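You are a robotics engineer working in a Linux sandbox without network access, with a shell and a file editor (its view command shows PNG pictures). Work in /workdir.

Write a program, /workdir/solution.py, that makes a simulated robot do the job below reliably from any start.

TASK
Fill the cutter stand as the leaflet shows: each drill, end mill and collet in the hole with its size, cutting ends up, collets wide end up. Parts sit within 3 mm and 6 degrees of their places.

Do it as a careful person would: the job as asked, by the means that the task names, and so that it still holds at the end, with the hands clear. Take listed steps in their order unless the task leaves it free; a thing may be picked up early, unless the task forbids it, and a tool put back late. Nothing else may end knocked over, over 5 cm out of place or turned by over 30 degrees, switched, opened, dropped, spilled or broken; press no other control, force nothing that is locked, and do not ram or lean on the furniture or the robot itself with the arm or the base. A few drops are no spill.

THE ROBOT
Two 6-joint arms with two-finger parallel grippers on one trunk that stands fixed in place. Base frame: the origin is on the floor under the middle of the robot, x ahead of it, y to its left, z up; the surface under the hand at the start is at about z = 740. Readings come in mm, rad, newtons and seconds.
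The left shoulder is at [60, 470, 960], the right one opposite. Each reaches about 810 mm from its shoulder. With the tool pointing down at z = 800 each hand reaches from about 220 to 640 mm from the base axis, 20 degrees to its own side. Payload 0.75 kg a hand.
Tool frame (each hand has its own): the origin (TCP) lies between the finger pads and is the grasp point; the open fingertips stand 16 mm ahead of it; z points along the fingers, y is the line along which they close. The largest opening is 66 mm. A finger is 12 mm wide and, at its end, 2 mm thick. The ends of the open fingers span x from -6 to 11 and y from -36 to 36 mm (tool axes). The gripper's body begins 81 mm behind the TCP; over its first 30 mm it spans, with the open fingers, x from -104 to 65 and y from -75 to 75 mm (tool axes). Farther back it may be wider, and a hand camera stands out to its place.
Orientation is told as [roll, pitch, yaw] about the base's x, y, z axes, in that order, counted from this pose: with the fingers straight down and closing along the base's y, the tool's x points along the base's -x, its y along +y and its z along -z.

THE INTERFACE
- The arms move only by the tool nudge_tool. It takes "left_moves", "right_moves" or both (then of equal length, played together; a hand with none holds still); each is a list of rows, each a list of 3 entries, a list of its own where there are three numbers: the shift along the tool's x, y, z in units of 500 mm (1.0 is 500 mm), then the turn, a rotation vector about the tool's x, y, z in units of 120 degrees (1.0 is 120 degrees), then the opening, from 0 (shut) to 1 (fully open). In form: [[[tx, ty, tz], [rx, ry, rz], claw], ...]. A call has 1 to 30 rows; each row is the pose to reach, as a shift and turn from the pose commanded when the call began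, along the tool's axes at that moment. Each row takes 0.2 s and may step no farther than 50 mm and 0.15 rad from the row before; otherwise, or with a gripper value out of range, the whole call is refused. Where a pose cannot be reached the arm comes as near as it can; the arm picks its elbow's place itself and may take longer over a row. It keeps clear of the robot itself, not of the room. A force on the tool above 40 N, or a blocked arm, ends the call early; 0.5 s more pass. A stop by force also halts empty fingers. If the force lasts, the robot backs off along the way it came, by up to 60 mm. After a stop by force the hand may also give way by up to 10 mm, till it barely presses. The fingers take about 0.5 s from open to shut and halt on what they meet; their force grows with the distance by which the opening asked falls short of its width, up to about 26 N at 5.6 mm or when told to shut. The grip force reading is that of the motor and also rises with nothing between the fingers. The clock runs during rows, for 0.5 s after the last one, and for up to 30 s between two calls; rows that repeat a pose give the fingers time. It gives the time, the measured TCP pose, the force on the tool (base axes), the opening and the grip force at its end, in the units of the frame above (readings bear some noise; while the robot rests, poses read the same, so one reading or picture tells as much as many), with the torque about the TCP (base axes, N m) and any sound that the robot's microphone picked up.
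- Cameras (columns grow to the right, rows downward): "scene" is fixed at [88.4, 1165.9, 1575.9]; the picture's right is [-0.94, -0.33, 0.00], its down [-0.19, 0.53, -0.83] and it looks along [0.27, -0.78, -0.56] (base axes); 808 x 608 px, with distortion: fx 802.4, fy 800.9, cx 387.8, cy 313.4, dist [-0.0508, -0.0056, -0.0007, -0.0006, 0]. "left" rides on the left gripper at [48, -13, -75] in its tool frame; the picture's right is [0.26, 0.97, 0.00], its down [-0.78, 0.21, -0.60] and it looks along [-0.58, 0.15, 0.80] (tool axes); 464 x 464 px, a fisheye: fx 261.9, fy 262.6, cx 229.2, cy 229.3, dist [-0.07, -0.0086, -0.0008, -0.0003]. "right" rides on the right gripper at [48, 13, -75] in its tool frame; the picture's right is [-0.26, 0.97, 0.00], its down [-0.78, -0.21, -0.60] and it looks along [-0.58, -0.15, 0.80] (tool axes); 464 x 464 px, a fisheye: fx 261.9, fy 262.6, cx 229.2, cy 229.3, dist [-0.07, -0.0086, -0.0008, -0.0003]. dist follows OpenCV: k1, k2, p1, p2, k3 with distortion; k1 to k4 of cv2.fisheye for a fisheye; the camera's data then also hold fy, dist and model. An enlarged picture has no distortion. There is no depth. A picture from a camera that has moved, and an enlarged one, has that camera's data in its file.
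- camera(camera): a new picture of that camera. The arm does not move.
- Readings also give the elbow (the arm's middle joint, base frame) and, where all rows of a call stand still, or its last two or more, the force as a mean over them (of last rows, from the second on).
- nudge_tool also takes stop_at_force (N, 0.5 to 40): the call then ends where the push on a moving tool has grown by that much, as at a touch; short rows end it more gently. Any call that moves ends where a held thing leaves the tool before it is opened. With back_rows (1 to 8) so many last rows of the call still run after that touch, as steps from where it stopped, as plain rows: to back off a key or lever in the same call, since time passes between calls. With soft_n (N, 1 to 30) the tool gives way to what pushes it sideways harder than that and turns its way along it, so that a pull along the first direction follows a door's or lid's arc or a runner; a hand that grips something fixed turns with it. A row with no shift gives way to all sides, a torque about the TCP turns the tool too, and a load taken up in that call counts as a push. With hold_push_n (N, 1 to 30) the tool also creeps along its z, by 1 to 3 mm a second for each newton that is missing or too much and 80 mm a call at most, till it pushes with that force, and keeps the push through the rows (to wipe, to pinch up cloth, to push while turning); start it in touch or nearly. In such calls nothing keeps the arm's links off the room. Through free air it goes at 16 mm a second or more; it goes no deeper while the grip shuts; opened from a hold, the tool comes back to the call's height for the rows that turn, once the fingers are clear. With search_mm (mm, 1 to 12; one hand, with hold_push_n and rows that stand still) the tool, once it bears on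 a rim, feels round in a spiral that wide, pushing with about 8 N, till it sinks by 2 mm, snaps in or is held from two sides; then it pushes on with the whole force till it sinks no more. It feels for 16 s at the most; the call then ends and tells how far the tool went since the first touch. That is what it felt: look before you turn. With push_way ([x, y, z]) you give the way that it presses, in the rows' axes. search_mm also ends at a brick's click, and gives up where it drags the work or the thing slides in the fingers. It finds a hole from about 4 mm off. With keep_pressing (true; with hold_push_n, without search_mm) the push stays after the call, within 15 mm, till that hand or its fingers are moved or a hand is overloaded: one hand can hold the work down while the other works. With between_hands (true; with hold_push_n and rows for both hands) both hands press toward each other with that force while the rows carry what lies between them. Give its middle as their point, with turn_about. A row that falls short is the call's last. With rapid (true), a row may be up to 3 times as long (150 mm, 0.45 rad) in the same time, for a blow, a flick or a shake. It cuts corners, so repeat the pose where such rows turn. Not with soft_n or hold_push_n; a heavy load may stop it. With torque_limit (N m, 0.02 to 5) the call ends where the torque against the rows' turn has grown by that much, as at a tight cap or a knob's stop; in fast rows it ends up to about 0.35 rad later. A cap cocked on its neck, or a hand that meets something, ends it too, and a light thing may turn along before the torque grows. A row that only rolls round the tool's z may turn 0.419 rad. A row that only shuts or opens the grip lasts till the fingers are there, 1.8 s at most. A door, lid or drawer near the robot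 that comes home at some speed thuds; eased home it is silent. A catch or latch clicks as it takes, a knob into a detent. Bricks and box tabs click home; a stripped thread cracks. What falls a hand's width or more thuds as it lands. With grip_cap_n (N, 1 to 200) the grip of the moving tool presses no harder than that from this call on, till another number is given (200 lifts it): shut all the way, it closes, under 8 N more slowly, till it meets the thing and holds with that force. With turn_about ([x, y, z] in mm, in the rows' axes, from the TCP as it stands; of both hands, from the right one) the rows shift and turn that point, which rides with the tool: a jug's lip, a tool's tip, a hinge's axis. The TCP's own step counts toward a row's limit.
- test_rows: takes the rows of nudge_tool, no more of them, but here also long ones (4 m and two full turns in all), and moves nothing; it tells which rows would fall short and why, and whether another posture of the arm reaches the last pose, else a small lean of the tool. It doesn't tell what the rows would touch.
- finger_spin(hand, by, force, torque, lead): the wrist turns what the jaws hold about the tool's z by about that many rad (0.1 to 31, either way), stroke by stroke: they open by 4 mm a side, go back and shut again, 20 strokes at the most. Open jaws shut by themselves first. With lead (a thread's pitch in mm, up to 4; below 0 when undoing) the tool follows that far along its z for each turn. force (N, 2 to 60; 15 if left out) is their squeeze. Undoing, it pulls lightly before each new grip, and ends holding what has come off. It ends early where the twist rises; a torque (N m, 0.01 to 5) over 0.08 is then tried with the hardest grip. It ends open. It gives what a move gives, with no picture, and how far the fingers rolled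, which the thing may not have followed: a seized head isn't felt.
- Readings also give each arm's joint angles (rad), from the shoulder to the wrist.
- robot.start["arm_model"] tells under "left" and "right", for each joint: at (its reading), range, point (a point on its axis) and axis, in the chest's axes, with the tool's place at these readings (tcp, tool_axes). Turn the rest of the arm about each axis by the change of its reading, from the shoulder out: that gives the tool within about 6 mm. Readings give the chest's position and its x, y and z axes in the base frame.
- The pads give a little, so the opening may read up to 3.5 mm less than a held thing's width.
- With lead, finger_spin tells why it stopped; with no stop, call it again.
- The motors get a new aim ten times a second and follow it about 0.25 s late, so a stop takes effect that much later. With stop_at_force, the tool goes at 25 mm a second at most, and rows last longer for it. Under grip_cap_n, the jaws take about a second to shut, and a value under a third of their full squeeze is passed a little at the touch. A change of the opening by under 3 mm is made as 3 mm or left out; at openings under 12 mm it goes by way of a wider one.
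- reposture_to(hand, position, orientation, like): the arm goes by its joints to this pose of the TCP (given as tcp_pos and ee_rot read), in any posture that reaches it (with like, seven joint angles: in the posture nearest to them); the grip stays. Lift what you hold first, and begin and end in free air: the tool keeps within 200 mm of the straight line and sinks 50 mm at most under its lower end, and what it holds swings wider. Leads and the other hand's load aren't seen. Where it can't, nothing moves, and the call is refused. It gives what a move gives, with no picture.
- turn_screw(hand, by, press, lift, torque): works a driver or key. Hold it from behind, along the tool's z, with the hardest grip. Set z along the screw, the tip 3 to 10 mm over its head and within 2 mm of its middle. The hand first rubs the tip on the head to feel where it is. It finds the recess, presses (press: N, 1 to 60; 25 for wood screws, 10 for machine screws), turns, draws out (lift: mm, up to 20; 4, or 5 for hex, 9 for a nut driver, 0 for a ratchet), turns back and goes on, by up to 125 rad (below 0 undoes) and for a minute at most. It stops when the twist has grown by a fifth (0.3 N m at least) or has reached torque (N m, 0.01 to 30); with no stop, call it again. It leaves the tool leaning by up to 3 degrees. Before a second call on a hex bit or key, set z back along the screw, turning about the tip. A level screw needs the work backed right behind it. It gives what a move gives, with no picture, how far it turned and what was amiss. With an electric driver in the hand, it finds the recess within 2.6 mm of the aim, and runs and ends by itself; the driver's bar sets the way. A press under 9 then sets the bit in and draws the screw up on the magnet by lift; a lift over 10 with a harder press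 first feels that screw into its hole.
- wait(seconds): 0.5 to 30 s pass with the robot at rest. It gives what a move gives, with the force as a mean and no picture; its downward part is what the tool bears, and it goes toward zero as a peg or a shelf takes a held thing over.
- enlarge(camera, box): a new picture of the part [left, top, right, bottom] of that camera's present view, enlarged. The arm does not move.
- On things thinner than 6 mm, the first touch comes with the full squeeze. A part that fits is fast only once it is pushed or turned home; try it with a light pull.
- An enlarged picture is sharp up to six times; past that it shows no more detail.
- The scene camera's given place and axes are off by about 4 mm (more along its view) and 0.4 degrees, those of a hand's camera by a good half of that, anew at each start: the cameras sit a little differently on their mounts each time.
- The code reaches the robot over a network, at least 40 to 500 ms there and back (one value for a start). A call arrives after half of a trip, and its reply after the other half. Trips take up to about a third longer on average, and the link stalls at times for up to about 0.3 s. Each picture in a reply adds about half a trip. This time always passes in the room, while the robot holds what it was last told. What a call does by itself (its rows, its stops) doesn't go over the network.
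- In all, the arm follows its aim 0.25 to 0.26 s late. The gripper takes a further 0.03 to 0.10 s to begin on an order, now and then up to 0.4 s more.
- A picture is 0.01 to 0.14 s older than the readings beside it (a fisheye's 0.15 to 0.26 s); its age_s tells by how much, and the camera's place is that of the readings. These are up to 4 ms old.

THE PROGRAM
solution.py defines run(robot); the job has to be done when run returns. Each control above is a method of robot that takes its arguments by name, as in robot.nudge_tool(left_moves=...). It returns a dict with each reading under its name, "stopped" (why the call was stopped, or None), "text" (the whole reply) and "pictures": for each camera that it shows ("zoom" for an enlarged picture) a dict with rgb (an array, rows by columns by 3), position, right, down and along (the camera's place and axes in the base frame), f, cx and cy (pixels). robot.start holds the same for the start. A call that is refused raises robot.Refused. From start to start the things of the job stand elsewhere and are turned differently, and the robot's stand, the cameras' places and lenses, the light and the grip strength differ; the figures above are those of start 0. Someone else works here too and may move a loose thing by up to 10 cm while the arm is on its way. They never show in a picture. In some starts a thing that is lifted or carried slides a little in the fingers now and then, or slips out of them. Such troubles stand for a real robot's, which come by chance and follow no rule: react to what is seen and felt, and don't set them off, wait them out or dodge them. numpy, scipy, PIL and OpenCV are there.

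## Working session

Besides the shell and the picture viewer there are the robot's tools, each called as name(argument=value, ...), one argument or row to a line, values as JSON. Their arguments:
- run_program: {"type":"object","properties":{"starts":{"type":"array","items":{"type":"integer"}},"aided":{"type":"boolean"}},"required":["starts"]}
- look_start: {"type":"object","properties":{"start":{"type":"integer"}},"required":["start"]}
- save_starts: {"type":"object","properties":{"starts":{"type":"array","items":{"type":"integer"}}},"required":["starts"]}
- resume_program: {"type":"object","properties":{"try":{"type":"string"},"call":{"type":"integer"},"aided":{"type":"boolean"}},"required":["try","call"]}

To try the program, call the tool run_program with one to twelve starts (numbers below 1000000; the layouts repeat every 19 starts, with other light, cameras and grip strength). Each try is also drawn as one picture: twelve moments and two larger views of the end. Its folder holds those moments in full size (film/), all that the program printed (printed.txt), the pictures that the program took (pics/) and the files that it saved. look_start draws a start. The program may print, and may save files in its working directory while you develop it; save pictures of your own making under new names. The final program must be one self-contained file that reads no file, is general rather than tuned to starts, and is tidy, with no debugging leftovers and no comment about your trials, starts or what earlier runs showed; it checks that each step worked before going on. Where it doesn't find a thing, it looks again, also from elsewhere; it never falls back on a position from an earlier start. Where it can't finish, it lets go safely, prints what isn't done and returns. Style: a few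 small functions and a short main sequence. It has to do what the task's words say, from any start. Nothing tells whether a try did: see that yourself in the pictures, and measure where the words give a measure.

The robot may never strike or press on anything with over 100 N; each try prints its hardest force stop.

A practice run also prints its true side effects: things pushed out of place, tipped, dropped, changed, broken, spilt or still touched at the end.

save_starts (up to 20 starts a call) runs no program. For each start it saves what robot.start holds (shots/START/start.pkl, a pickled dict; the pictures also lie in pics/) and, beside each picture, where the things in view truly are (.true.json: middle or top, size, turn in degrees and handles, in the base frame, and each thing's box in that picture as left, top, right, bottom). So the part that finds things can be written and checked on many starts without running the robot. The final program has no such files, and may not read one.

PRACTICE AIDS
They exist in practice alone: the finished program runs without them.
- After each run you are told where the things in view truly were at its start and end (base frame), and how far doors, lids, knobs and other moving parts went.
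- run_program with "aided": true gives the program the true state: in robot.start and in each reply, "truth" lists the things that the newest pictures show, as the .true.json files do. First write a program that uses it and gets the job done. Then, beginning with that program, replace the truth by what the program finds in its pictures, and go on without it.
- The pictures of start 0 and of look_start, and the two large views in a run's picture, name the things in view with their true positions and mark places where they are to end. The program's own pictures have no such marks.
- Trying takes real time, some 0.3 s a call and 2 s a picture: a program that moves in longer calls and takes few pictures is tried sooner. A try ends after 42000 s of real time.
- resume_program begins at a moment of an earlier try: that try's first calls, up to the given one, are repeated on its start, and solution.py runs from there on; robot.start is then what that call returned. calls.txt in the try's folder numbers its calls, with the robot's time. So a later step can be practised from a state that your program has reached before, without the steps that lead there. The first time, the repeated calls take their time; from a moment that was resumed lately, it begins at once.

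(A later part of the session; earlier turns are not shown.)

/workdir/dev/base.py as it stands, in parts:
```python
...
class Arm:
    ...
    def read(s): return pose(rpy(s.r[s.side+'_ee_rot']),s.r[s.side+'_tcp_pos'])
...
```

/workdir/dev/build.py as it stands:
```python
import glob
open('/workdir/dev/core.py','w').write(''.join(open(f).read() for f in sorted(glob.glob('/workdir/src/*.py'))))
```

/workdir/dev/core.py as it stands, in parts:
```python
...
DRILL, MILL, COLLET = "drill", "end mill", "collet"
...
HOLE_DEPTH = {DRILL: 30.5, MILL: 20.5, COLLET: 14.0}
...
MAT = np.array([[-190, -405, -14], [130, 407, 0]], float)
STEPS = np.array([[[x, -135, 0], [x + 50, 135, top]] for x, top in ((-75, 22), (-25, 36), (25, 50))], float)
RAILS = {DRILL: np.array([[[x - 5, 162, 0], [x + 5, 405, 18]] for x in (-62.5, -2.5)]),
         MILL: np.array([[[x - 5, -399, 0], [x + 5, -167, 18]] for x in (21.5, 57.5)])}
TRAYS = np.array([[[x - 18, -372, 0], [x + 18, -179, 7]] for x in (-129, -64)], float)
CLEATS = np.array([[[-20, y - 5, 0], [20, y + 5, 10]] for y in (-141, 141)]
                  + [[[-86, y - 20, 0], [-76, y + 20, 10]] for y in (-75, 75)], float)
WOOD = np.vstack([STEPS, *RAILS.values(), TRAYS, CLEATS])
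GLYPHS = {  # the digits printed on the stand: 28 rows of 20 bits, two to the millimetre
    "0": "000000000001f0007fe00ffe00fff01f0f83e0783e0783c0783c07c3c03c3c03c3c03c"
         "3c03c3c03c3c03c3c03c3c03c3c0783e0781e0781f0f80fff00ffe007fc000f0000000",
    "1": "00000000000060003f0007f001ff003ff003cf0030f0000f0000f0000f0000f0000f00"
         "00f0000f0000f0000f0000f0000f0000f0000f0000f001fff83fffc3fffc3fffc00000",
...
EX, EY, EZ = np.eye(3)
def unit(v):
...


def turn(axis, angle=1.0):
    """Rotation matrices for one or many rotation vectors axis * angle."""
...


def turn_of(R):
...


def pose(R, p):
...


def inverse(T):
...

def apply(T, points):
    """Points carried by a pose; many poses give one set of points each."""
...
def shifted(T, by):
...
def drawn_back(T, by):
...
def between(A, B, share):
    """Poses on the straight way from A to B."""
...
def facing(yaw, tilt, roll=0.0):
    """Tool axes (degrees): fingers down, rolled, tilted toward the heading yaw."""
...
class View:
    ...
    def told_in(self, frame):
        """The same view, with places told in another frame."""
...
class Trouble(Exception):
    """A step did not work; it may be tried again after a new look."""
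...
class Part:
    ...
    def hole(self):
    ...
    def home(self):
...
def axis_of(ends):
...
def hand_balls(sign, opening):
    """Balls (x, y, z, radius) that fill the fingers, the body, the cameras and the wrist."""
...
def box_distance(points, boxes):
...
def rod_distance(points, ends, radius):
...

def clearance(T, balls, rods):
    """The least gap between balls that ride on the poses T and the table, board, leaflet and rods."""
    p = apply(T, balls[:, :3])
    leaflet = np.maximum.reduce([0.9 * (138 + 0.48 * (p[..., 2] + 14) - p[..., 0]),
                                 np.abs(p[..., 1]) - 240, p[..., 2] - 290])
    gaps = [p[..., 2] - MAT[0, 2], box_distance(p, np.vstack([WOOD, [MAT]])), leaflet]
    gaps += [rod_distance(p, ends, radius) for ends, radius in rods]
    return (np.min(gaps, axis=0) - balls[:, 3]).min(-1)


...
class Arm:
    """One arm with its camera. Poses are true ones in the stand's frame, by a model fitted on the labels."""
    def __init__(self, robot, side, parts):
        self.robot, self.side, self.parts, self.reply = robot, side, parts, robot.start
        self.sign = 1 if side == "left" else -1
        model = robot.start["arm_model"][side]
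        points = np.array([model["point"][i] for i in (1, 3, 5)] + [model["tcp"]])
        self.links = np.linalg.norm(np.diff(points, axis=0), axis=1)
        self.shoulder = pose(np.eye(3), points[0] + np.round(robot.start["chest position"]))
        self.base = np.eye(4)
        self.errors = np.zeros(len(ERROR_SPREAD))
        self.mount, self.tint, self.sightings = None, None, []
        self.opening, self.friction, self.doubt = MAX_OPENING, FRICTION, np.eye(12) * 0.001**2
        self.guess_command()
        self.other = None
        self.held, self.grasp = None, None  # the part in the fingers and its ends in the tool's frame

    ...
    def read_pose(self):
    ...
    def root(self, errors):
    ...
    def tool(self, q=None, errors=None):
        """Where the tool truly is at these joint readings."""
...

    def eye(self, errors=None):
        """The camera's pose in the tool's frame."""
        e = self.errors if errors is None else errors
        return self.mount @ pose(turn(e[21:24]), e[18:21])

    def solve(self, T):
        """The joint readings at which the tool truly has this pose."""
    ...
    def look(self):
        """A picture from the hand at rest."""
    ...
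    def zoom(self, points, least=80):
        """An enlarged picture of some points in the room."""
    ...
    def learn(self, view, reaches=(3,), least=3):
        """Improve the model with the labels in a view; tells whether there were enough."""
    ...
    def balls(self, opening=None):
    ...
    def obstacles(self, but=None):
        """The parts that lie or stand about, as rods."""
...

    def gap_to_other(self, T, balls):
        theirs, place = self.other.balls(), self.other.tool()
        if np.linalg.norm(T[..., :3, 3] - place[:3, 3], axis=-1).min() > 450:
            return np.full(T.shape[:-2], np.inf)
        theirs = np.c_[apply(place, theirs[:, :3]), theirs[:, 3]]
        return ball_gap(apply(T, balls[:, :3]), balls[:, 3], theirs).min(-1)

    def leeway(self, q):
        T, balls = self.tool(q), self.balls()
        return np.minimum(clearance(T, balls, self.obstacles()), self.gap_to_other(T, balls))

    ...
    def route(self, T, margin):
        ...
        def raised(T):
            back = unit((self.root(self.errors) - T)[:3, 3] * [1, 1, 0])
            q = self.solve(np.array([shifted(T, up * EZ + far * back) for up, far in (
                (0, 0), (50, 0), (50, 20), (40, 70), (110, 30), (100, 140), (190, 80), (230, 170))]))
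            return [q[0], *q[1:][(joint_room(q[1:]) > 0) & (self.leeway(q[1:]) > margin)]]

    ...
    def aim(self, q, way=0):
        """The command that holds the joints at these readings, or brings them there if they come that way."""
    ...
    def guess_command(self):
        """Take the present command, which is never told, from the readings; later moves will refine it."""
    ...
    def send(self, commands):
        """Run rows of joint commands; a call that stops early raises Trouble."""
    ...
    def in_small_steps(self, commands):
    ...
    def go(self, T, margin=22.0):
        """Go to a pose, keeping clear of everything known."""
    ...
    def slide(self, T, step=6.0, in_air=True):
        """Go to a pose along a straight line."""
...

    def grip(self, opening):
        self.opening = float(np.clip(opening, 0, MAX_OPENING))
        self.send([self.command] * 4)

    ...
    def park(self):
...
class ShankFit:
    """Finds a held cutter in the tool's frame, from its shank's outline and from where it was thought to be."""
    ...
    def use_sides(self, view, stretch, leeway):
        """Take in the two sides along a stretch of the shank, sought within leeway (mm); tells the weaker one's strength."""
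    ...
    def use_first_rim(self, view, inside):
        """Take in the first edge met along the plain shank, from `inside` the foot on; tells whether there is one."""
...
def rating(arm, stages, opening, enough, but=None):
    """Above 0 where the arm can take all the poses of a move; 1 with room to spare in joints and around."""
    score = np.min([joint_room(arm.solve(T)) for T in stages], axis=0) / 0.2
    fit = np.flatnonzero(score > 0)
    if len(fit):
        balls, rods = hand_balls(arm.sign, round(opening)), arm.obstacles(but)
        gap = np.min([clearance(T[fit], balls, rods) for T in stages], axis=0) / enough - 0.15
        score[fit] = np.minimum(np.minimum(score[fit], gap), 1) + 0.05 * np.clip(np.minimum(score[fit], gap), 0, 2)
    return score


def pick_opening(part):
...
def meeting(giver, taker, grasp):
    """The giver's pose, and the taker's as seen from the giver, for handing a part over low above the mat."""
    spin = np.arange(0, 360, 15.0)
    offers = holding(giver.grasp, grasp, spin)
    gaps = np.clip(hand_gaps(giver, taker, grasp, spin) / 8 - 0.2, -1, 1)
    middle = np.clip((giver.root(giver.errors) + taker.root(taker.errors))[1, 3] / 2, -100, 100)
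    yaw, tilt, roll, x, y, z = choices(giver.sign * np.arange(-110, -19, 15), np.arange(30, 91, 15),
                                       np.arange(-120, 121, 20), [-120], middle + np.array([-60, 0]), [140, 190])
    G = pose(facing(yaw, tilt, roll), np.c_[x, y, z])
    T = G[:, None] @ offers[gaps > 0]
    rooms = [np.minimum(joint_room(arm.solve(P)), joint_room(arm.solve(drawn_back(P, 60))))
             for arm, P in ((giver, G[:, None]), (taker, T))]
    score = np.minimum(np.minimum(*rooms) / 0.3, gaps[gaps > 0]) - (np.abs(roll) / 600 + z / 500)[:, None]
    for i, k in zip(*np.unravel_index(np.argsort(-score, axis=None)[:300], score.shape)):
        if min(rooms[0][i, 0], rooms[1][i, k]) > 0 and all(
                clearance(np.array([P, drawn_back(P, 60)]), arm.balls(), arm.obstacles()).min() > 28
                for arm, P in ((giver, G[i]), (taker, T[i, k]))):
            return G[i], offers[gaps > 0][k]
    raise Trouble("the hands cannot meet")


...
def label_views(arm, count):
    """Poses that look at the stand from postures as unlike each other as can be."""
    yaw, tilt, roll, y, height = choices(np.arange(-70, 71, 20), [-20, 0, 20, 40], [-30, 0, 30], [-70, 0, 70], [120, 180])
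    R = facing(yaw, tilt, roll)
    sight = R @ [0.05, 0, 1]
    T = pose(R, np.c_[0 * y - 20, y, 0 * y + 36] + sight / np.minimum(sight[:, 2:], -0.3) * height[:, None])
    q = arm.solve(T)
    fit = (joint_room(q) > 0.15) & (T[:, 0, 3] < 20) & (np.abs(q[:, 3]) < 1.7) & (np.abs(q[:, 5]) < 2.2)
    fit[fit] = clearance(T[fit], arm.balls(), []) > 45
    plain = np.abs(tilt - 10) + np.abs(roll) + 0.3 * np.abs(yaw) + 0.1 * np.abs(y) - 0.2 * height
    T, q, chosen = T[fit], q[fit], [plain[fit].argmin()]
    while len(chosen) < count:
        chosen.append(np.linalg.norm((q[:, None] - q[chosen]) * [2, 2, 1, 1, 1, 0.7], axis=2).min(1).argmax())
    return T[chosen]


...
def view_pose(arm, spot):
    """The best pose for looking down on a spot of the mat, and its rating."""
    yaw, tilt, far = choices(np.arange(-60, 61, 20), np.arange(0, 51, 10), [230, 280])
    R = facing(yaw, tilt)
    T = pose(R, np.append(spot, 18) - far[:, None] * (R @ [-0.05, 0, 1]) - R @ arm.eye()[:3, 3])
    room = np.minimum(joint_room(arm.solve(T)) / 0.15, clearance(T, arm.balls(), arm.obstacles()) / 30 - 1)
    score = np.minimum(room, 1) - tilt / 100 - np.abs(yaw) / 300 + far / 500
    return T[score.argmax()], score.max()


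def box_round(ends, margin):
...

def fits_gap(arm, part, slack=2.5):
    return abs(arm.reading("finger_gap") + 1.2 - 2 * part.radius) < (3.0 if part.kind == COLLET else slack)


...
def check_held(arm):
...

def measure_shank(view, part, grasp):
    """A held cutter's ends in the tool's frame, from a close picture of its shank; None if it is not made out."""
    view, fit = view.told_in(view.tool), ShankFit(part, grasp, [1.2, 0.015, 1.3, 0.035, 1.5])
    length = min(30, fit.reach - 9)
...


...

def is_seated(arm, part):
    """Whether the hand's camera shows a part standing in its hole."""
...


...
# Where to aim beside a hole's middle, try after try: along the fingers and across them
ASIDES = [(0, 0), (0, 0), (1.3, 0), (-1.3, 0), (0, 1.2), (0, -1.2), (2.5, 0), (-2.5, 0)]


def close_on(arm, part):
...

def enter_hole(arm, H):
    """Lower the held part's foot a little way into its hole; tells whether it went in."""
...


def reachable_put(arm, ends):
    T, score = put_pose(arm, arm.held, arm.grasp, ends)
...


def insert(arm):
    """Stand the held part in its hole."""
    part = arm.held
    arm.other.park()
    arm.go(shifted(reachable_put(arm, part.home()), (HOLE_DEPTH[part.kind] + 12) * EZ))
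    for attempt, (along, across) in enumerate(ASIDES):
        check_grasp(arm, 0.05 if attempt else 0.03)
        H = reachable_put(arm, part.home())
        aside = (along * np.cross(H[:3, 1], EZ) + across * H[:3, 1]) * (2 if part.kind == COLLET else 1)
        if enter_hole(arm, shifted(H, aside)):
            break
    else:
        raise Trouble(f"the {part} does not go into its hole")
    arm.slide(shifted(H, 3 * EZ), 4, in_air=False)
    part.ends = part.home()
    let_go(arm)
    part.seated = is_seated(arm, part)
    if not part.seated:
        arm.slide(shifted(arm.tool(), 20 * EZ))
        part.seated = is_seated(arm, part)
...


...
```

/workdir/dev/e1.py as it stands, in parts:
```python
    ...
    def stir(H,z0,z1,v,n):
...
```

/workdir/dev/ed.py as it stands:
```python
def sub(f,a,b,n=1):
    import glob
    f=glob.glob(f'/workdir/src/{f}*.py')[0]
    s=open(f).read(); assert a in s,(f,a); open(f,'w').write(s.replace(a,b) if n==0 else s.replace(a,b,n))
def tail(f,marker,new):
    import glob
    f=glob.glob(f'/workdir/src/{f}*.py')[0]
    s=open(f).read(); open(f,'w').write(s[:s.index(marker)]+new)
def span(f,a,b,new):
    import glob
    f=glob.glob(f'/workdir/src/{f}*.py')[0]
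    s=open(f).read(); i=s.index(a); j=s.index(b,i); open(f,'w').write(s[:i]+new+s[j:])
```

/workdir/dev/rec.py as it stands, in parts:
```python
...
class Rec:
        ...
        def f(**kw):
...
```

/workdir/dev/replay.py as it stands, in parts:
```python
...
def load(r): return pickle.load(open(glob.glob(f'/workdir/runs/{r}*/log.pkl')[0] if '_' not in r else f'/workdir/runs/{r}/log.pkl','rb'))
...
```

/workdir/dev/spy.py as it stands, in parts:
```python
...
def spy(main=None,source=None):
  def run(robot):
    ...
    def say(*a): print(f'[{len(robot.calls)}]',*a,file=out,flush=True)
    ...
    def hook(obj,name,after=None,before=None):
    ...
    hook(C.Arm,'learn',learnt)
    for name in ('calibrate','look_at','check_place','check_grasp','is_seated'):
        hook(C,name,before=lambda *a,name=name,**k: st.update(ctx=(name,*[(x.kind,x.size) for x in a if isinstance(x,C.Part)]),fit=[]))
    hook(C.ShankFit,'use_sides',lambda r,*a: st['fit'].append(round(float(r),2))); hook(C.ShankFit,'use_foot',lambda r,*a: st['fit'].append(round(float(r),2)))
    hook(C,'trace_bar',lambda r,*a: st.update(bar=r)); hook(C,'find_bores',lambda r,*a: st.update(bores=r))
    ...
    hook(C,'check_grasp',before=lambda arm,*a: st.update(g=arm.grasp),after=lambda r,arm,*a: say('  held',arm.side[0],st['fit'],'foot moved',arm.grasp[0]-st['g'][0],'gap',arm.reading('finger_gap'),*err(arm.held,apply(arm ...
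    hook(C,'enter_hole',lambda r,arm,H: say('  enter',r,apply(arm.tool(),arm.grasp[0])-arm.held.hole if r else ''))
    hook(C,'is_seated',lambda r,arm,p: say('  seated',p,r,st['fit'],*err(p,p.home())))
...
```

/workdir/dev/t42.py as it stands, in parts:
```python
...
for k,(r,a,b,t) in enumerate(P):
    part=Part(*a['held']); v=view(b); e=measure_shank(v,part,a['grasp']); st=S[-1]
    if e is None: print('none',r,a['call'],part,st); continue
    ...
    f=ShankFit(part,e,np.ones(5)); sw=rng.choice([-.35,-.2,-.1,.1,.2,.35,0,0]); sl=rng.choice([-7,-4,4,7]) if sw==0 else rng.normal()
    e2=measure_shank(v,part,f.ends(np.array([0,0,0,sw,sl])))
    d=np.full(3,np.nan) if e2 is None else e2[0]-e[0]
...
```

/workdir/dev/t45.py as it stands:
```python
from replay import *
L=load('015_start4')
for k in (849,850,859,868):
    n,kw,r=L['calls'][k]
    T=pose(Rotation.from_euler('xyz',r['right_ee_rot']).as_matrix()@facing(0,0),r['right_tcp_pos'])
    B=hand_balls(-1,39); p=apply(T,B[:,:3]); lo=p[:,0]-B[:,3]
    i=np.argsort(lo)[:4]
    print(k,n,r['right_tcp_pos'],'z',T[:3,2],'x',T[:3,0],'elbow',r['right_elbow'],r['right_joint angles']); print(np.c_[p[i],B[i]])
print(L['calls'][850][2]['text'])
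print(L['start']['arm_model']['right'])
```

```bash
cd /workdir/dev; sed -i 's/for k in (849,850,859,868)/for k in (850,859,867)/' t45.py; python3 t45.py; cat rec.py
```

```text
850 nudge_tool [267.9, -193.7, 811.6] z [ 0.61  0.13 -0.78] x [-0.78 -0.06 -0.62] elbow [102.1, -345.9, 1236.2] [1.241, 0.246, 0.0, 2.433, -1.456, 0.569, 2.454]
[[ 145.77 -219.6   967.85    0.      0.   -200.     42.  ]
 [ 167.15 -215.07  940.51    0.      0.   -165.     42.  ]
 [ 188.52 -210.54  913.16    0.      0.   -130.     42.  ]
 [ 174.74 -194.73  843.57   53.     13.    -82.     17.  ]]
859 nudge_tool [263.4, -197.9, 811.8] z [ 0.59  0.11 -0.8 ] x [-0.8  -0.05 -0.6 ] elbow [101.0, -350.0, 1238.0] [1.241, 0.232, 0.0, 2.436, -1.384, 0.562, 2.398]
[[ 144.91 -220.59  971.31    0.      0.   -200.     42.  ]
 [ 165.64 -216.62  943.4     0.      0.   -165.     42.  ]
 [ 186.38 -212.65  915.48    0.      0.   -130.     42.  ]
 [ 171.08 -197.19  846.14   53.     13.    -82.     17.  ]]
"""Development only: records every call of a run."""
import pickle, time, numpy as np
class Rec:
    def __init__(s,robot): s._r=robot; s.start=robot.start; s.Refused=robot.Refused; s.calls=[]; s.notes=[]
    def __getattr__(s,name):
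        def f(**kw):
            r=getattr(s._r,name)(**kw); s.calls.append((name,kw,r)); return r
        return f
    def note(s,tag,**kw): s.notes.append(dict(kw,tag=tag,call=len(s.calls)))
    def save(s): pickle.dump(dict(start=s.start,calls=s.calls,notes=s.notes),open('log.pkl','wb'))
def stand_of(truth):
    return np.array([t for t in truth if t['name']=='twelve millimetre end mill'][0]['centre'])*[1,1,0]+[-39,183,754]Traceback (most recent call last):
  File "/workdir/dev/t45.py", line 5, in <module>
    T=pose(Rotation.from_euler('xyz',r['right_ee_rot']).as_matrix()@facing(0,0),r['right_tcp_pos'])
                                     ~^^^^^^^^^^^^^^^^
KeyError: 'right_ee_rot'
```

View /workdir/runs/015_start4/film/11_1825s.png

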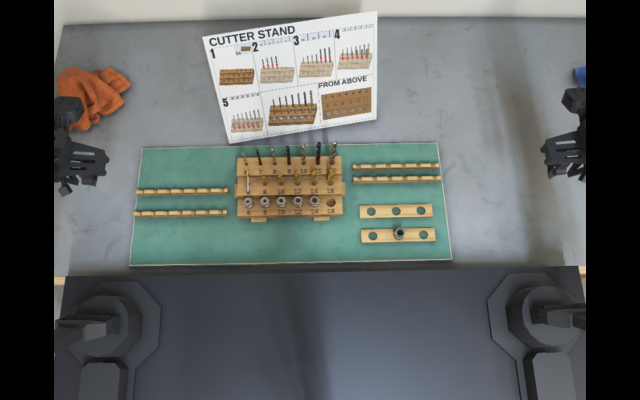

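```bash
cd /workdir; cat > solution.py <<'EOF'
import sys; sys.path.insert(0,'/workdir/dev')
from core import *
def run(robot):
    arm=Arm(robot,'right',[]); T0=arm.read_pose()
    def test(ps,R):
        rows=[]
        for p in ps:
            T=inverse(T0)@pose(R,p); rows.append([(T[:3,3]/500).tolist(),(np.degrees(turn_of(T[:3,:3]))/120).tolist(),0.5])
        print(ps[-1],robot.test_rows(right_moves=rows)['text'][:330].replace('\n',' '))
    R=facing(0,0)
    test([[150,-150,950],[150,-150,780]],R)
    test([[100,-100,950],[100,-100,780]],R)
    test([[300,-150,900],[300,-150,790],[120,-150,790]],R)
    test([[300,-300,900],[300,-300,790],[120,-300,790]],R)
    test([[300,-50,900],[300,-50,810],[120,-50,810]],R)
    test([[300,-150,900],[300,-150,770],[120,-150,770]],R)
    test([[300,-150,900],[300,-150,790],[120,-150,790]],facing(0,38))
EOF
```

```text
(no output)
```

run_program(
  starts=[4],
)

```text
start 4: the program ran to its end; ended at 0 s after 7 calls; force stops 0; side effects: none; picture: runs/022_start4/film.png
truly, at the start (base frame, mm): six millimetre collet middle [316.0, -305.0, 771.0], turned 84.0 degrees; eight millimetre collet middle [269.0, -305.0, 771.0], turned -154.0 degrees; ten millimetre collet middle [516.0, 1.0, 771.0], turned -129.0 degrees; twelve millimetre collet middle [373.0, -290.0, 771.0], turned 144.0 degrees; fourteen millimetre collet middle [277.0, -56.0, 771.0], turned 151.0 degrees; sixteen millimetre collet middle [280.0, -195.0, 771.0], turned -90.0 degrees; six millimetre end mill middle [448.0, -143.0, 770.0], turned -90.0 degrees; eight millimetre end mill middle [448.0, -303.0, 772.0], turned -90.0 degrees; ten millimetre end mill middle [448.0, -223.0, 773.0], turned -90.0 degrees; twelve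 millimetre end mill middle [448.0, -103.0, 774.0], turned -90.0 degrees; fourteen millimetre end mill middle [448.0, -263.0, 776.0], turned -90.0 degrees; sixteen millimetre end mill middle [448.0, -183.0, 777.0], turned -90.0 degrees; six millimetre jobber drill middle [364.0, 433.0, 770.0], turned -90.0 degrees; seven millimetre jobber drill middle [369.0, 293.0, 771.0], turned -90.0 degrees; eight millimetre jobber drill middle [372.0, 363.0, 772.0], turned -90.0 degrees; nine millimetre jobber drill middle [374.0, 468.0, 772.0], turned -90.0 degrees
truly, at the end (base frame, mm): six millimetre collet middle [316.0, -305.0, 771.0], turned 84.0 degrees; eight millimetre collet middle [269.0, -305.0, 771.0], turned -154.0 degrees; ten millimetre collet middle [516.0, 1.0, 771.0], turned -129.0 degrees; twelve millimetre collet middle [373.0, -290.0, 771.0], turned 144.0 degrees; fourteen millimetre collet middle [277.0, -56.0, 771.0], turned 151.0 degrees; sixteen millimetre collet middle [280.0, -195.0, 771.0], turned -90.0 degrees; six millimetre end mill middle [448.0, -143.0, 770.0], turned -90.0 degrees; eight millimetre end mill middle [448.0, -303.0, 772.0], turned -90.0 degrees; ten millimetre end mill middle [448.0, -223.0, 773.0], turned -90.0 degrees; twelve millimetre end mill middle [448.0, -103.0, 774.0], turned -90.0 degrees; fourteen millimetre end mill middle [448.0, -263.0, 776.0], turned -90.0 degrees; sixteen millimetre end mill middle [448.0, -183.0, 777.0], turned -90.0 degrees; six millimetre jobber drill middle [364.0, 433.0, 770.0], turned -90.0 degrees; seven millimetre jobber drill middle [369.0, 293.0, 771.0], turned -90.0 degrees; eight millimetre jobber drill middle [372.0, 363.0, 772.0], turned -90.0 degrees; nine millimetre jobber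 drill middle [374.0, 468.0, 772.0], turned -90.0 degrees
[150, -150, 780] right hand would fall short: row 2 (row 2: the arm would meet the robot's body; short by 70.0 mm and 0.0 rad; no clear posture reaches the last pose from here)
[100, -100, 780] right hand would fall short: row 2 (row 2: the arm would meet the robot's body; short by 69.0 mm and 0.0 rad; no clear posture reaches the last pose from here)
[120, -150, 790] right hand would fall short: row 3 (row 3: the arm would meet the robot's body; short by 78.0 mm and 0.0 rad; no clear posture reaches the last pose from here)
[120, -300, 790] right hand would fall short: row 3 (row 3: the arm would meet the robot's body; short by 78.0 mm and 0.0 rad; no clear posture reaches the last pose from here)
[120, -50, 810] right hand would fall short: row 3 (row 3: the arm would meet the robot's body; short by 70.0 mm and 0.0 rad; no clear posture reaches the last pose from here)
[120, -150, 770] right hand would fall short: row 3 (row 3: the arm would meet the robot's body; short by 82.0 mm and 0.0 rad; no clear posture reaches the last pose from here)
[120, -150, 790] right hand would fall short: row 3 (row 3: the arm would meet the robot's body; short by 156.0 mm and 0.0 rad; no clear posture reaches the last pose from here)
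```

```bash
cd /workdir/dev; cat > e_.py <<'EOF'
from ed import *
sub('10_head','''WOOD = np.vstack([STEPS, *RAILS.values(), TRAYS, CLEATS])
''','''WOOD = np.vstack([STEPS, *RAILS.values(), TRAYS, CLEATS])

# The plinth that bears the arms, in the robot's base frame
PLINTH = np.array([[[-400, -700, 0], [176, 700, 830]]], float)
''')
tail('35_room','def clearance(','''def scenery_distance(p):
    """How far points are from the table, the board and the leaflet behind it."""
    leaflet = np.maximum.reduce([0.9 * (138 + 0.48 * (p[..., 2] + 14) - p[..., 0]),
                                 np.abs(p[..., 1]) - 240, p[..., 2] - 290])
    return np.minimum.reduce([p[..., 2] - MAT[0, 2], box_distance(p, np.vstack([WOOD, [MAT]])), leaflet])
''')
sub('40_arm','''    def gap_to_other(''','''    def clearance(self, T, balls, but=None):
        """The least gap between balls that ride on the poses T and the scenery, the plinth and the parts."""
        p = apply(T, balls[:, :3])
        gaps = [scenery_distance(p), box_distance(apply(self.shoulder @ inverse(self.root(self.errors)), p), PLINTH)]
        gaps += [rod_distance(p, *rod) for rod in self.obstacles(but)]
        return (np.min(gaps, axis=0) - balls[:, 3]).min(-1)

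    def gap_to_other(''')
sub('40_arm','clearance(T, balls, self.obstacles())','self.clearance(T, balls)')
sub('50_plan','''        balls, rods = hand_balls(arm.sign, round(opening)), arm.obstacles(but)
        gap = np.min([clearance(T[fit], balls, rods) for T in stages], axis=0) / enough - 0.15''','''        balls = hand_balls(arm.sign, round(opening))
        gap = np.min([arm.clearance(T[fit], balls, but) for T in stages], axis=0) / enough - 0.15''')
sub('50_plan','clearance(np.array([P, drawn_back(P, 60)]), arm.balls(), arm.obstacles())','arm.clearance(np.array([P, drawn_back(P, 60)]), arm.balls())')
sub('55_setup','clearance(T[fit], arm.balls(), [])','arm.clearance(T[fit], arm.balls())')
sub('56_survey','clearance(T, arm.balls(), arm.obstacles())','arm.clearance(T, arm.balls())')
sub('40_arm','''    def grip(self''','''    def stir(self, start, end, point):
        """Press on from one pose to another while the command circles, to shake a carried point free of friction."""
        q, row = self.solve(between(start, end, np.linspace(0, 1, 18))), np.arange(18)
        moves = (apply(self.tool(q[0] + 1e-4 * np.eye(3, 6)), point) - apply(self.tool(q[0]), point)) / 1e-4
        radius = 5.5 * np.minimum.reduce([(row + 1) / 2, (17 - row) / 3, np.ones(18)])
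        circle = radius[:, None] * (turn(EZ, 0.4 * np.pi * row) @ EX) @ inverse(moves) @ np.eye(3, 6)
        self.send(self.in_small_steps(self.aim(q + circle, np.sign(q[-1] - q[0]) * [0, 0.4, 0, 1, 1, 1])))

    def grip(self''')
EOF
python3 e_.py; python3 build.py; cat t13.py; grep -h "gap" ../runs/015_start*/out.txt | grep -v held | awk '{print $NF}' | tr '\n' ' '; grep -h -B3 " gap [lr] " ../runs/015_start*/out.txt | grep -o "take . [0-9]* mm [a-z ]*\| gap [lr] .*" | paste -s | sed 's/take/\n/g' | sort -k2n -k4 | awk '{print $2,$4,$NF}' | tr '\n' ';'
```

```text
from shots import *
import time
np.set_printoptions(precision=2,suppress=True,linewidth=200)
W=dict(zip(range(6,17),'six seven eight nine ten eleven twelve thirteen fourteen fifteen sixteen'.split()))
for k in range(19):
    L,R=AR=arms(k); P=L.P; T=truth(k); S=stand(k); row=[]
    for d in range(6,17,2):
        t=T.get(W[d]+' millimetre collet')
        if t: P[COLLET,d].ends=P[COLLET,d].lying((np.array(t['centre'])-S)*[1,1,0],EZ)
    for key in [(DRILL,d) for d in (9,8,7,6,12,11,10)]+[(MILL,d) for d in range(16,5,-2)]+[(COLLET,d) for d in range(6,17,2)]:
        p=P[key]
        if p.ends is None: row.append('?'); continue
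        o=[(min(pick_pose(a,p,g)[1],put_pose(a,p,g,p.home())[1]),a.side[0]) for a in AR for g in grasps(p)]; s,a=max(o)
        if s<.3:
            ps=grasps(p) if p.kind==COLLET else passing_grasps(p)
            pk=[max(pick_pose(a,p,g)[1] for g in ps) for a in AR]; pt=[max(put_pose(a,p,g,p.home())[1] for g in grasps(p)) for a in AR]
            row.append('[%.1f %.1f>%.1f %.1f]'%(*np.maximum(pk,-1),*np.maximum(pt,-1)))
        else: row.append(a+'%.1f'%s)
        p.ends=p.home()
    print(k,S[:2],' '.join(row[:7]),'|',' '.join(row[7:13]),'|',' '.join(row[13:]),flush=True)
7.9 6.8 5.8 5.0 11.2 10.1 9.0 15.1 15.5 13.0 13.3 11.2 11.2 8.6 8.6 6.8 6.8 5.0 5.0 24.5 24.5 24.8 24.5 24.5 24.5 24.8 24.5 7.9 6.9 5.8 5.0 11.2 10.2 9.0 15.1 15.1 13.0 13.3 11.2 11.2 8.7 9.0 7.0 7.0 5.0 5.2 24.8 24.9 25.1 25.1 24.9 24.6 24.4 24.4 24.4 24.3 7.8 6.8 5.9 4.8 11.1 10.0 8.8 15.3 13.1 11.2 11.1 8.8 8.8 6.9 6.9 4.9 4.9 24.6 24.4 24.4 25.0 24.6 24.4 24.4 8.0 6.8 5.6 4.8 11.2 10.0 8.8 15.2 14.8 12.8 13.2 11.2 11.2 8.8 8.8 6.8 6.8 4.8 4.8 24.4 24.8 24.8 24.4 24.8 24.4 24.4 24.4   ;6 collet 24.4;6 collet 24.5;6 collet 24.8;6 collet 24.9;6 collet 24.4;6 collet 24.6;6 collet 24.8;6 drill 4.8;6 drill 4.8;6 drill 5.0;6 drill 5.0;6 end 4.8;6 end 4.9;6 end 5.0;6 end 5.2;7 drill 5.6;7 drill 5.8;7 drill 5.8;7 drill 5.9;8 collet 24.4;8 collet 24.8;8 collet 25.0;8 collet 25.1;8 collet 24.4;8 collet 24.5;8 collet 24.8;8 collet 25.1;8 drill 6.8;8 drill 6.8;8 drill 6.8;8 drill 6.9;8 end 6.8;8 end 6.8;8 end 6.9;8 end 7.0;9 drill 7.8;9 drill 7.9;9 drill 7.9;9 drill 8.0;10 collet 24.5;10 collet 24.6;10 collet 24.9;10 collet 24.3;10 collet 24.8;10 drill 8.8;10 drill 8.8;10 drill 9.0;10 drill 9.0;10 end 8.6;10 end 9.0;10 end 8.8;10 end 8.8;11 drill 10.0;11 drill 10.0;11 drill 10.1;11 drill 10.2;12 collet 24.4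;12 collet 24.5;12 collet 24.4;12 collet 24.4;12 collet 24.5;12 collet 24.6;12 drill 11.1;12 drill 11.2;12 drill 11.2;12 drill 11.2;12 end 11.1;12 end 11.2;12 end 11.2;12 end 11.2;14 collet 24.4;14 collet 24.4;14 collet 24.4;14 collet 24.8;14 end 13.2;14 end 13.3;14 end 13.3;14 end 13.1;16 collet 24.4;16 collet 24.4;16 collet 24.5;16 end 15.1;16 end 15.5;16 end 14.8;16 end 15.3;
```

```bash
cd /workdir/dev; sed -n 28,48p ../runs/015_start14/out.txt | cut -c1-220; python3 - <<'EOF'
from replay import *
L=load('015_start14')
for k in range(143,150):
    n,kw,r=L['calls'][k]; print(k,n,{a[5:]:r[a] for a in r if a.startswith('left_') and a[5:] in('tcp_pos','finger_gap','grip_force','wrist_force')})
EOF
sed -n 1,30p shots.py; timeout 500 python3 t13.py
```

```text
[116]   collet 10 mm collet [-122.8 -124. ] [(np.float64(10.0), 0.98)] err [-0.2  0.   0. ] dtilt 0
[116] take l 9 mm drill [-99.5 389.7  18.2  25.5 390.   18.2]
[121]   pre [0.92, 0.93] err [ 0.6 -0.8 -0.1] dtilt 0
[124]   gap l 7.9
[131]   held l [0.92, 0.91, 0.9, 0.86] foot moved [0.2 1.3 0.9] gap 7.9 err [0.7 0.  0.9] dtilt 1
[133]   enter True [ 1.1 -0.1 -7.5]
[138]   seated 9 mm drill True [0.89] err [0.4 0.  0. ] dtilt 0
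[138] take l 8 mm drill [-97.3 284.2  17.5  19.7 284.7  17.5]
[144]   pre [0.82, 0.86] err [ 0.6 -0.7  0.6] dtilt 0
[149] PRINT Trouble: the fingers shut to 5.5 mm on the 8 mm drill
[151] look [-38.2 283.7]
[157]   cutter 12 mm drill [-105.7  319.1   46.3  319.4] True dL -0.7 dw -1.6
[158]   cutter 11 mm drill [-101.9  248.1   37.1  249.3] True dL -1.8 dw -1.7
[159]   cutter 8 mm drill [-98.2 283.6  16.8 283.9] True dL -1.3 dw -1.5 err [ 0.2 -1.2  0.5] dtilt 0
[160]   cutter 6 mm drill [-91.9 353.1  -0.9 353.4] True dL -1.4 dw -0.9 err [ 0.1 -1.4 -0. ] dtilt 0
[161]   cutter 10 mm drill [-100.7  177.2   31.3  178.6] True dL -1.4 dw -1.6 err [ 0.4 -0.2  0.1] dtilt 0
[162]   cutter 7 mm drill [-93.2 213.4   9.8 214.1] True dL -2.0 dw -1.6 err [ 0.3 -0.7  0.3] dtilt 0
[162] take l 8 mm drill [-98.3 283.8  17.5  18.7 284.6  17.5]
[166]   pre [0.82, 0.86] err [-0.1 -0.7  0.6] dtilt 0
[169]   gap l 6.9
[176]   held l [0.84, 0.93, 0.84, 0.94] foot moved [1.1 1.4 1.3] gap 6.9 err [-0.  -0.1  0.7] dtilt 0
143 camera {}
144 nudge_tool {'tcp_pos': [521.2, 412.2, 788.2], 'wrist_force': [-13.0, 0.7, 3.1], 'finger_gap': 19.9, 'grip_force': 0.0}
145 nudge_tool {'tcp_pos': [521.0, 412.7, 769.9], 'wrist_force': [10.2, -1.6, -2.2], 'finger_gap': 19.9, 'grip_force': 0.1}
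146 nudge_tool {'tcp_pos': [519.1, 411.9, 770.0], 'wrist_force': [-1.6, 0.3, 1.0], 'finger_gap': 5.5, 'grip_force': 22.4}
147 nudge_tool {'tcp_pos': [519.2, 412.0, 770.4], 'wrist_force': [-6.5, 1.0, -0.8], 'finger_gap': 20.6, 'grip_force': 0.1}
148 nudge_tool {'tcp_pos': [537.9, 413.0, 810.5], 'wrist_force': [3.5, -0.9, -0.5], 'finger_gap': 20.6, 'grip_force': 0.0}
149 wait {'tcp_pos': [538.1, 413.0, 810.3], 'wrist_force': [5.0, -0.2, -0.3], 'finger_gap': 20.6, 'grip_force': 0.1}
import sys; sys.path.insert(0,'/workdir/dev')
from core import *; from mont import *; import pickle,json,glob
O=[(548,-53),(498,-153),(448,-3),(498,-153),(448,-103),(548,-103),(448,-53),(548,-153),(498,-203),(448,-153),(548,-153),(498,-103),(498,-53),(498,-53),(598,-53),(498,-103),(548,-153),(498,-203),(548,-103)]
def stand(k): return np.array([O[k%19][0]-39,O[k%19][1]+183,754.])
def start(k): return pickle.load(open(f'/workdir/shots/{k}/start.pkl','rb'))
def truth(k):
    T={}
    for f in glob.glob(f'/workdir/shots/{k}/**/*.true.json',recursive=True):
        j=json.load(open(f)); j=j if isinstance(j,list) else j.get('things',j)
        for t in j: T[t['name']]=t
    return T
def scene(k):
    p=start(k)['pictures']['scene']; return View(p,shifted(camera_pose(p),-stand(k)))
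def box_lines(lo,hi):
    c=np.array([[x,y,z] for x in (lo[0],hi[0]) for y in (lo[1],hi[1]) for z in (lo[2],hi[2])],float)
    return [(c[i],c[j]) for i in range(8) for j in range(i) if bin(i^j).count('1')==1]
def draw(view,lines,col=(255,0,255),im=None):
    im=view.rgb.astype(np.uint8).copy() if im is None else im
    for a,b in lines:
        P=np.linspace(a,b,12); uv=view.pixels(P); ok=view.shows(P,-50)
        if ok.sum()>1: cv2.polylines(im,[(uv[ok]*8).astype(np.int32)],False,col,1,cv2.LINE_AA,3)
    return im
class Fake:
    def __init__(s,k): s.start=start(k)
def arms(k):
    P=nominal(); L,R=Arm(Fake(k),'left',list(P.values())),Arm(Fake(k),'right',list(P.values())); L.other,R.other=R,L; L.P=P
    for A in (L,R): A.base=pose(np.eye(3),-stand(k))
    return L,R
def nominal():
    P={k:Part(*k) for k in HOLES}
0 [509. 130.] l1.1 l1.1 l1.1 l1.1 l1.1 l1.1 l1.1 | [-1.0 1.1>1.1 1.1] [-1.0 1.1>1.1 0.6] [-0.3 0.7>1.1 0.1] [-1.0 1.1>1.1 -0.1] [-1.0 1.1>1.1 -1.0] [-1.0 0.7>1.1 -1.0] | l1.1 [-1.0 1.1>0.9 -1.0] l0.9 [-1.0 1.1>0.9 0.1] r0.6 r0.9
1 [459.  30.] l1.1 l1.1 l1.1 l1.1 l1.0 l1.0 l1.1 | [-1.0 1.1>1.1 1.1] r0.8 [-1.0 1.0>1.1 1.1] [-1.0 1.1>1.1 1.0] [-1.0 1.1>1.1 0.7] [-1.0 1.0>1.1 0.4] | [-1.0 1.1>1.1 -0.1] r0.6 r0.9 r0.9 r0.9 r0.9
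2 [409. 180.] l1.1 l1.1 l1.1 l1.1 l1.1 l1.1 l1.1 | [0.4 1.1>1.1 1.1] r0.4 [0.5 1.0>1.1 0.1] [-0.4 1.1>1.1 -0.1] [-1.0 1.1>1.1 -1.0] [0.4 0.9>1.1 -1.0] | l0.5 l0.9 l0.9 [-1.0 1.1>0.9 -0.0] l0.9 r0.9
3 [459.  30.] l1.1 l1.1 l1.1 l1.1 l1.0 l1.0 l1.1 | [-1.0 1.1>1.1 1.1] r0.7 [-1.0 1.0>1.1 1.1] [-1.0 1.1>1.1 1.0] [-1.0 1.1>1.1 0.7] [-1.0 1.0>1.1 0.4] | [-1.0 1.1>1.1 -0.1] r0.6 r0.9 r0.9 r0.9 r0.9
4 [409.  80.] l1.1 l1.1 l1.1 l1.1 l1.1 l1.1 l1.1 | r0.9 r0.9 [-0.2 1.0>1.1 1.1] [-1.0 1.1>1.1 0.7] [-1.0 1.1>1.1 0.5] [-0.4 1.0>1.1 -0.1] | [-1.0 1.1>1.1 -0.1] [-1.0 1.1>0.9 0.1] [-0.2 -0.0>0.9 0.7] r0.9 r0.9 r0.9
5 [509.  80.] l1.1 l1.1 l1.1 l1.1 l1.0 l1.1 l1.1 | [-1.0 1.1>1.1 1.1] [-1.0 1.1>1.1 1.1] [-1.0 1.0>1.1 0.7] [-1.0 1.1>1.1 0.2] [-1.0 1.1>1.1 -0.1] [-1.0 0.9>1.1 -1.0] | [-1.0 1.1>1.1 -1.0] [-1.0 1.1>0.9 -0.1] l0.9 r0.7 r0.9 r0.9
6 [409. 130.] l1.1 l1.1 l1.1 l1.1 l1.1 l1.1 l1.1 | r0.5 r0.9 [-0.0 1.0>1.1 0.7] [-1.0 1.1>1.1 0.1] [-1.0 1.1>1.1 -0.1] [-0.2 1.0>1.1 -1.0] | l0.5 [-1.0 1.1>0.9 -0.1] l0.9 l0.9 r0.9 r0.9
7 [509.  30.] l1.1 l1.1 l1.1 l1.1 l0.5 l0.9 l0.8 | [-1.0 1.1>1.0 1.1] [-1.0 1.1>1.1 1.1] [-1.0 1.0>1.1 1.1] [-1.0 1.1>1.1 0.8] [-1.0 1.1>1.1 0.5] [-1.0 1.0>1.1 -0.0] | [-1.0 1.1>1.1 -0.1] [-1.0 1.1>0.9 0.2] r0.8 r0.9 r0.9 r0.9
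8 [459. -20.] l1.1 l1.1 l1.1 l1.1 l0.3 l0.9 l0.7 | [-1.0 1.1>1.0 1.1] r0.7 [-1.0 1.0>1.1 1.1] [-1.0 1.1>1.1 1.1] [-1.0 1.1>1.1 1.1] [-1.0 1.0>1.1 1.0] | r0.7 r0.9 r0.9 r0.9 [-1.0 0.1>0.2 0.9] r0.9
9 [409.  30.] l1.1 l1.1 l1.1 l1.1 l1.0 l1.1 l1.1 | r0.9 r0.9 [-0.9 1.0>1.1 1.1] [-1.0 1.1>1.1 1.1] [-1.0 1.1>1.1 1.0] [-1.0 1.0>1.1 0.6] | [-1.0 1.1>1.1 0.2] r0.8 r0.9 r0.9 r0.9 r0.9
10 [509.  30.] l1.1 l1.1 l1.1 l1.1 l0.5 l0.9 l0.8 | [-1.0 1.1>1.0 1.1] [-1.0 1.1>1.1 1.1] [-1.0 1.0>1.1 1.1] [-1.0 1.1>1.1 0.8] [-1.0 1.1>1.1 0.5] [-1.0 1.0>1.1 -0.0] | [-1.0 1.1>1.1 -0.1] [-1.0 1.1>0.9 0.2] l0.9 r0.9 r0.9 r0.9
11 [459.  80.] l1.1 l1.1 l1.1 l1.1 l1.1 l1.1 l1.1 | [-1.0 1.1>1.1 1.1] r0.5 [-0.4 1.0>1.1 1.0] [-1.0 1.1>1.1 0.5] [-1.0 1.1>1.1 0.2] [-1.0 1.0>1.1 -0.3] | [-1.0 1.1>1.1 -0.1] [-1.0 1.1>0.9 -0.1] l0.9 r0.9 r0.9 r0.9
12 [459. 130.] l1.1 l1.1 l1.1 l1.1 l1.1 l1.1 l1.1 | [-1.0 1.1>1.1 1.1] [-1.0 1.1>1.1 0.8] [-0.1 1.0>1.1 0.5] [-1.0 1.1>1.1 -0.0] [-1.0 1.1>1.1 -0.4] [-0.2 0.9>1.1 -1.0] | [-0.5 1.1>1.1 -1.0] l0.7 [-1.0 1.1>0.9 -0.2] r0.4 r0.9 r0.9
13 [459. 130.] l1.1 l1.1 l1.1 l1.1 l1.1 l1.1 l1.1 | [-1.0 1.1>1.1 1.1] [-1.0 1.1>1.1 0.8] [-0.1 1.0>1.1 0.5] [-1.0 1.1>1.1 -0.0] [-1.0 1.1>1.1 -0.4] [-0.2 0.9>1.1 -1.0] | [0.3 1.1>1.1 -1.0] l0.4 l0.9 r0.4 r0.9 r0.9
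14 [559. 130.] l1.1 l1.1 l1.1 l1.0 l1.0 l1.1 l1.1 | [-1.0 1.0>1.1 1.0] [-1.0 1.1>1.1 0.3] [-1.0 0.4>1.1 -0.1] [-1.0 1.0>1.1 -1.0] [-1.0 1.1>1.1 -1.0] [-1.0 0.4>1.1 -1.0] | [-1.0 1.1>1.1 -1.0] [-0.5 1.1>0.9 -1.0] l0.9 [-1.0 1.1>0.9 -0.0] l0.7 r0.8
15 [459.  80.] l1.1 l1.1 l1.1 l1.1 l1.1 l1.1 l1.1 | [-1.0 1.1>1.1 1.1] r0.5 [-0.4 1.0>1.1 1.0] [-1.0 1.1>1.1 0.5] [-1.0 1.1>1.1 0.2] [-1.0 1.0>1.1 -0.3] | [-0.9 1.1>1.1 -0.1] [-1.0 1.1>0.9 -0.1] r0.4 r0.9 r0.9 r0.9
16 [509.  30.] l1.1 l1.1 l1.1 l1.1 l0.5 l0.9 l0.8 | [-1.0 1.1>1.0 1.1] [-1.0 1.1>1.1 1.1] [-1.0 1.0>1.1 1.1] [-1.0 1.1>1.1 0.8] [-1.0 1.1>1.1 0.5] [-1.0 1.0>1.1 -0.1] | [-1.0 1.1>1.1 -0.1] [-1.0 1.1>0.9 0.2] r0.8 r0.9 r0.9 r0.9
17 [459. -20.] l1.1 l1.1 l1.1 l1.1 l0.3 l0.9 l0.7 | r0.6 r0.9 [-1.0 1.0>1.1 1.1] [-1.0 1.1>1.1 1.1] [-1.0 1.1>1.1 1.1] [-1.0 1.0>1.1 1.0] | r0.7 r0.9 r0.9 r0.9 r0.9 r0.9
18 [509.  80.] l1.1 l1.1 l1.1 l1.1 l1.0 l1.1 l1.1 | [-1.0 1.1>1.1 1.1] [-1.0 1.1>1.1 1.1] [-1.0 1.0>1.1 0.7] [-1.0 1.1>1.1 0.2] [-1.0 1.1>1.1 -0.1] [-1.0 0.9>1.1 -1.0] | [-1.0 1.1>1.1 -1.0] [-1.0 1.1>0.9 -0.1] l0.9 r0.7 r0.9 r0.9
```

```bash
cd /workdir/dev; cat > e_.py <<'EOF'
from ed import *
span('58_checks','def measure_shank(','def is_seated(','''def shank_view(arm):
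    """A close picture of the held cutter's shank, told in the tool's frame."""
    shank = apply(arm.tool(), arm.grasp[0] + np.outer([-8, 30], axis_of(arm.grasp)))
    view = arm.zoom(box_round(shank, arm.held.radius + 4))
    return view.told_in(view.tool)


def measure_shank(view, part, grasp):
    """A held cutter's ends in the tool's frame; None if its shank is not made out."""
    fit = ShankFit(part, grasp, IN_HAND_SPREAD)
    length = min(30, fit.reach - 9)
    fit.use_sides(view, (length / 3, length), 4.5)
    for leeway in (2.5, 1.2):
        if not fit.use_first_rim(view, 0.65 * length):
            return None
        strength = fit.use_sides(view, (2, length), leeway)
    return fit.ends() if strength > 0.35 else None


def check_grasp(arm):
    """See that the part is still held, and measure how a cutter lies in the fingers; if in doubt, from elsewhere too."""
    for shift in ([-6, 0, 14], [6, 0, 14], None):
        arm.learn(arm.look(), least=2)
        check_held(arm)
        if arm.held.kind == COLLET:
            return
        before, ends = arm.grasp, measure_shank(shank_view(arm), arm.held, arm.grasp)
        if ends is not None:
            arm.grasp = ends
        if shift is None or ends is not None and np.linalg.norm(ends[0] - before[0]) < 3.5:
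            return
        arm.slide(shifted(arm.tool(), shift))


def has_swivelled(arm):
    """Whether a cutter that should be part way into its hole has turned in the fingers instead."""
    if arm.held.kind == COLLET:
        return False
    fit = ShankFit(arm.held, arm.grasp, IN_HAND_SPREAD)
    fit.use_sides(shank_view(arm), (15, min(35, fit.reach - 7)), 4.5)
    return axis_of(fit.ends()) @ axis_of(arm.grasp) < np.cos(0.18)


''')
sub('58_checks','''def fits_gap(''','''IN_HAND_SPREAD = [1.2, 0.015, 1.3, 0.035, 1.5]


def fits_gap(''')
span('60_steps','def enter_hole(','def reachable_put(','''def sink(arm, T, slack):
    """Lower the held part to a pose, stirring it where it catches; tells whether it got within slack of it."""
    def lag():
        return apply(arm.tool() - T, arm.grasp[0])[2]

    arm.slide(T, 2.5, in_air=False)
    if lag() > slack:
        arm.stir(shifted(T, 2 * EZ), shifted(T, -2 * EZ), arm.grasp[0])
    check_held(arm)
    return lag() < slack


def enter_hole(arm, mouth):
    """From the pose with the part's foot in its hole's mouth, get it 11 mm in; tells whether it went."""
    arm.slide(shifted(mouth, 5 * EZ), 3)
    return sink(arm, shifted(mouth, -6 * EZ), 2.3) and sink(arm, shifted(mouth, -11 * EZ), 4)


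''')
span('60_steps','def insert(','''    part.ends = part.home()''','''def insert(arm):
    """Stand the held part in its hole."""
    part = arm.held
    above = HOLE_DEPTH[part.kind] * EZ
    arm.other.park()
    arm.go(shifted(reachable_put(arm, part.home()), above + 12 * EZ))
    for attempt, (along, across) in enumerate(ASIDES):
        check_grasp(arm)
        H = reachable_put(arm, part.home())
        aside = (along * np.cross(H[:3, 1], EZ) + across * H[:3, 1]) * (2 if part.kind == COLLET else 1)
        mouth = shifted(H, above + aside + PUSH_DRIFT * arm.inward(H))
        if enter_hole(arm, mouth) and (attempt > 3 or not has_swivelled(arm)):
            break
        arm.slide(shifted(mouth, 12 * EZ), 4, in_air=False)
    else:
        raise Trouble(f"the {part} does not go into its hole")
    if part.kind != COLLET:
        sink(arm, shifted(H, 3 * EZ), 8)
''')
sub('60_steps','''(2.5, 0), (-2.5, 0)]
''','''(2.5, 0), (-2.5, 0)]
PUSH_DRIFT = 0.7  # how far the soft arm strays outward as it goes down
''')
sub('40_arm','''    def eye(self''','''    def inward(self, T):
        """The level direction from a pose to the shoulder."""
        return unit((self.root(self.errors) - T)[:3, 3] * [1, 1, 0])

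    def eye(self''')
sub('40_arm','''            back = unit((self.root(self.errors) - T)[:3, 3] * [1, 1, 0])
            q = self.solve(np.array([shifted(T, up * EZ + far * back) for up, far in (''','''            q = self.solve(np.array([shifted(T, up * EZ + far * self.inward(T)) for up, far in (''')
sub('40_arm','''                self.guess_command()
                raise''','''                self.guess_command()
                self.stops.append(self.tool())
                raise''')
sub('40_arm','''        self.other = None
''','''        self.other, self.stops = None, []  # the other arm, and the poses at which this one was stopped
''')
sub('50_plan','''        score[fit] = np.minimum(np.minimum(score[fit], gap), 1) + 0.05 * np.clip(np.minimum(score[fit], gap), 0, 2)
''','''        score[fit] = np.minimum(np.minimum(score[fit], gap), 1) + 0.05 * np.clip(np.minimum(score[fit], gap), 0, 2)
    for stop in arm.stops:
        score[(score > 0) & (np.abs(stages[0] - stop)[:, :3] < [0.2, 0.2, 0.2, 45]).all((1, 2))] *= 0.5
''')
EOF
python3 e_.py; python3 build.py; python3 - <<'EOF'
s=open('spy.py').read()
s=s.replace("hook(C.ShankFit,'use_foot',lambda r,*a: st['fit'].append(round(float(r),2)))","hook(C.ShankFit,'use_outer_rim',lambda r,*a: st['fit'].append(round(float(r),2))); hook(C.ShankFit,'use_first_rim',lambda r,*a: r or st['fit'].append('norim'))")
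s=s.replace("'check_grasp','is_seated'):","'check_grasp','is_seated','has_swivelled'):")
s=s.replace("""    hook(C,'enter_hole',lambda r,arm,H: say('  enter',r,apply(arm.tool(),arm.grasp[0])-arm.held.hole if r else ''))""","""    hook(C,'sink',lambda r,arm,*a: say('  sink',r,'stirred' if st.pop('stir',0) else '',apply(arm.tool(),arm.grasp[0])-arm.held.hole))
    hook(C.Arm,'stir',lambda *a: st.update(stir=1)); hook(C.ShankFit,'add',lambda r,f,*a: st.update(x=f.x*f.spread*[1,57,1,57,1]))
    hook(C,'has_swivelled',lambda r,arm: arm.held.kind==COLLET or say('  swivelled',r,st['fit'],st['x']))""")
open('spy.py','w').write(s)
EOF
sed -i 's/e=measure_shank(v,part/e=measure_shank(v.told_in(v.tool),part/; s/e2=measure_shank(v,part/e2=measure_shank(v.told_in(v.tool),part/' t42.py
cd ..; cat > dev/sol_spy.py <<'EOF'
import sys; sys.path.insert(0,'/workdir/dev')
from spy import spy
run=spy()
EOF
cp dev/sol_spy.py solution.py; python3 -m pyflakes dev/core.py
```

```text
python3.13: No module named pyflakes
```

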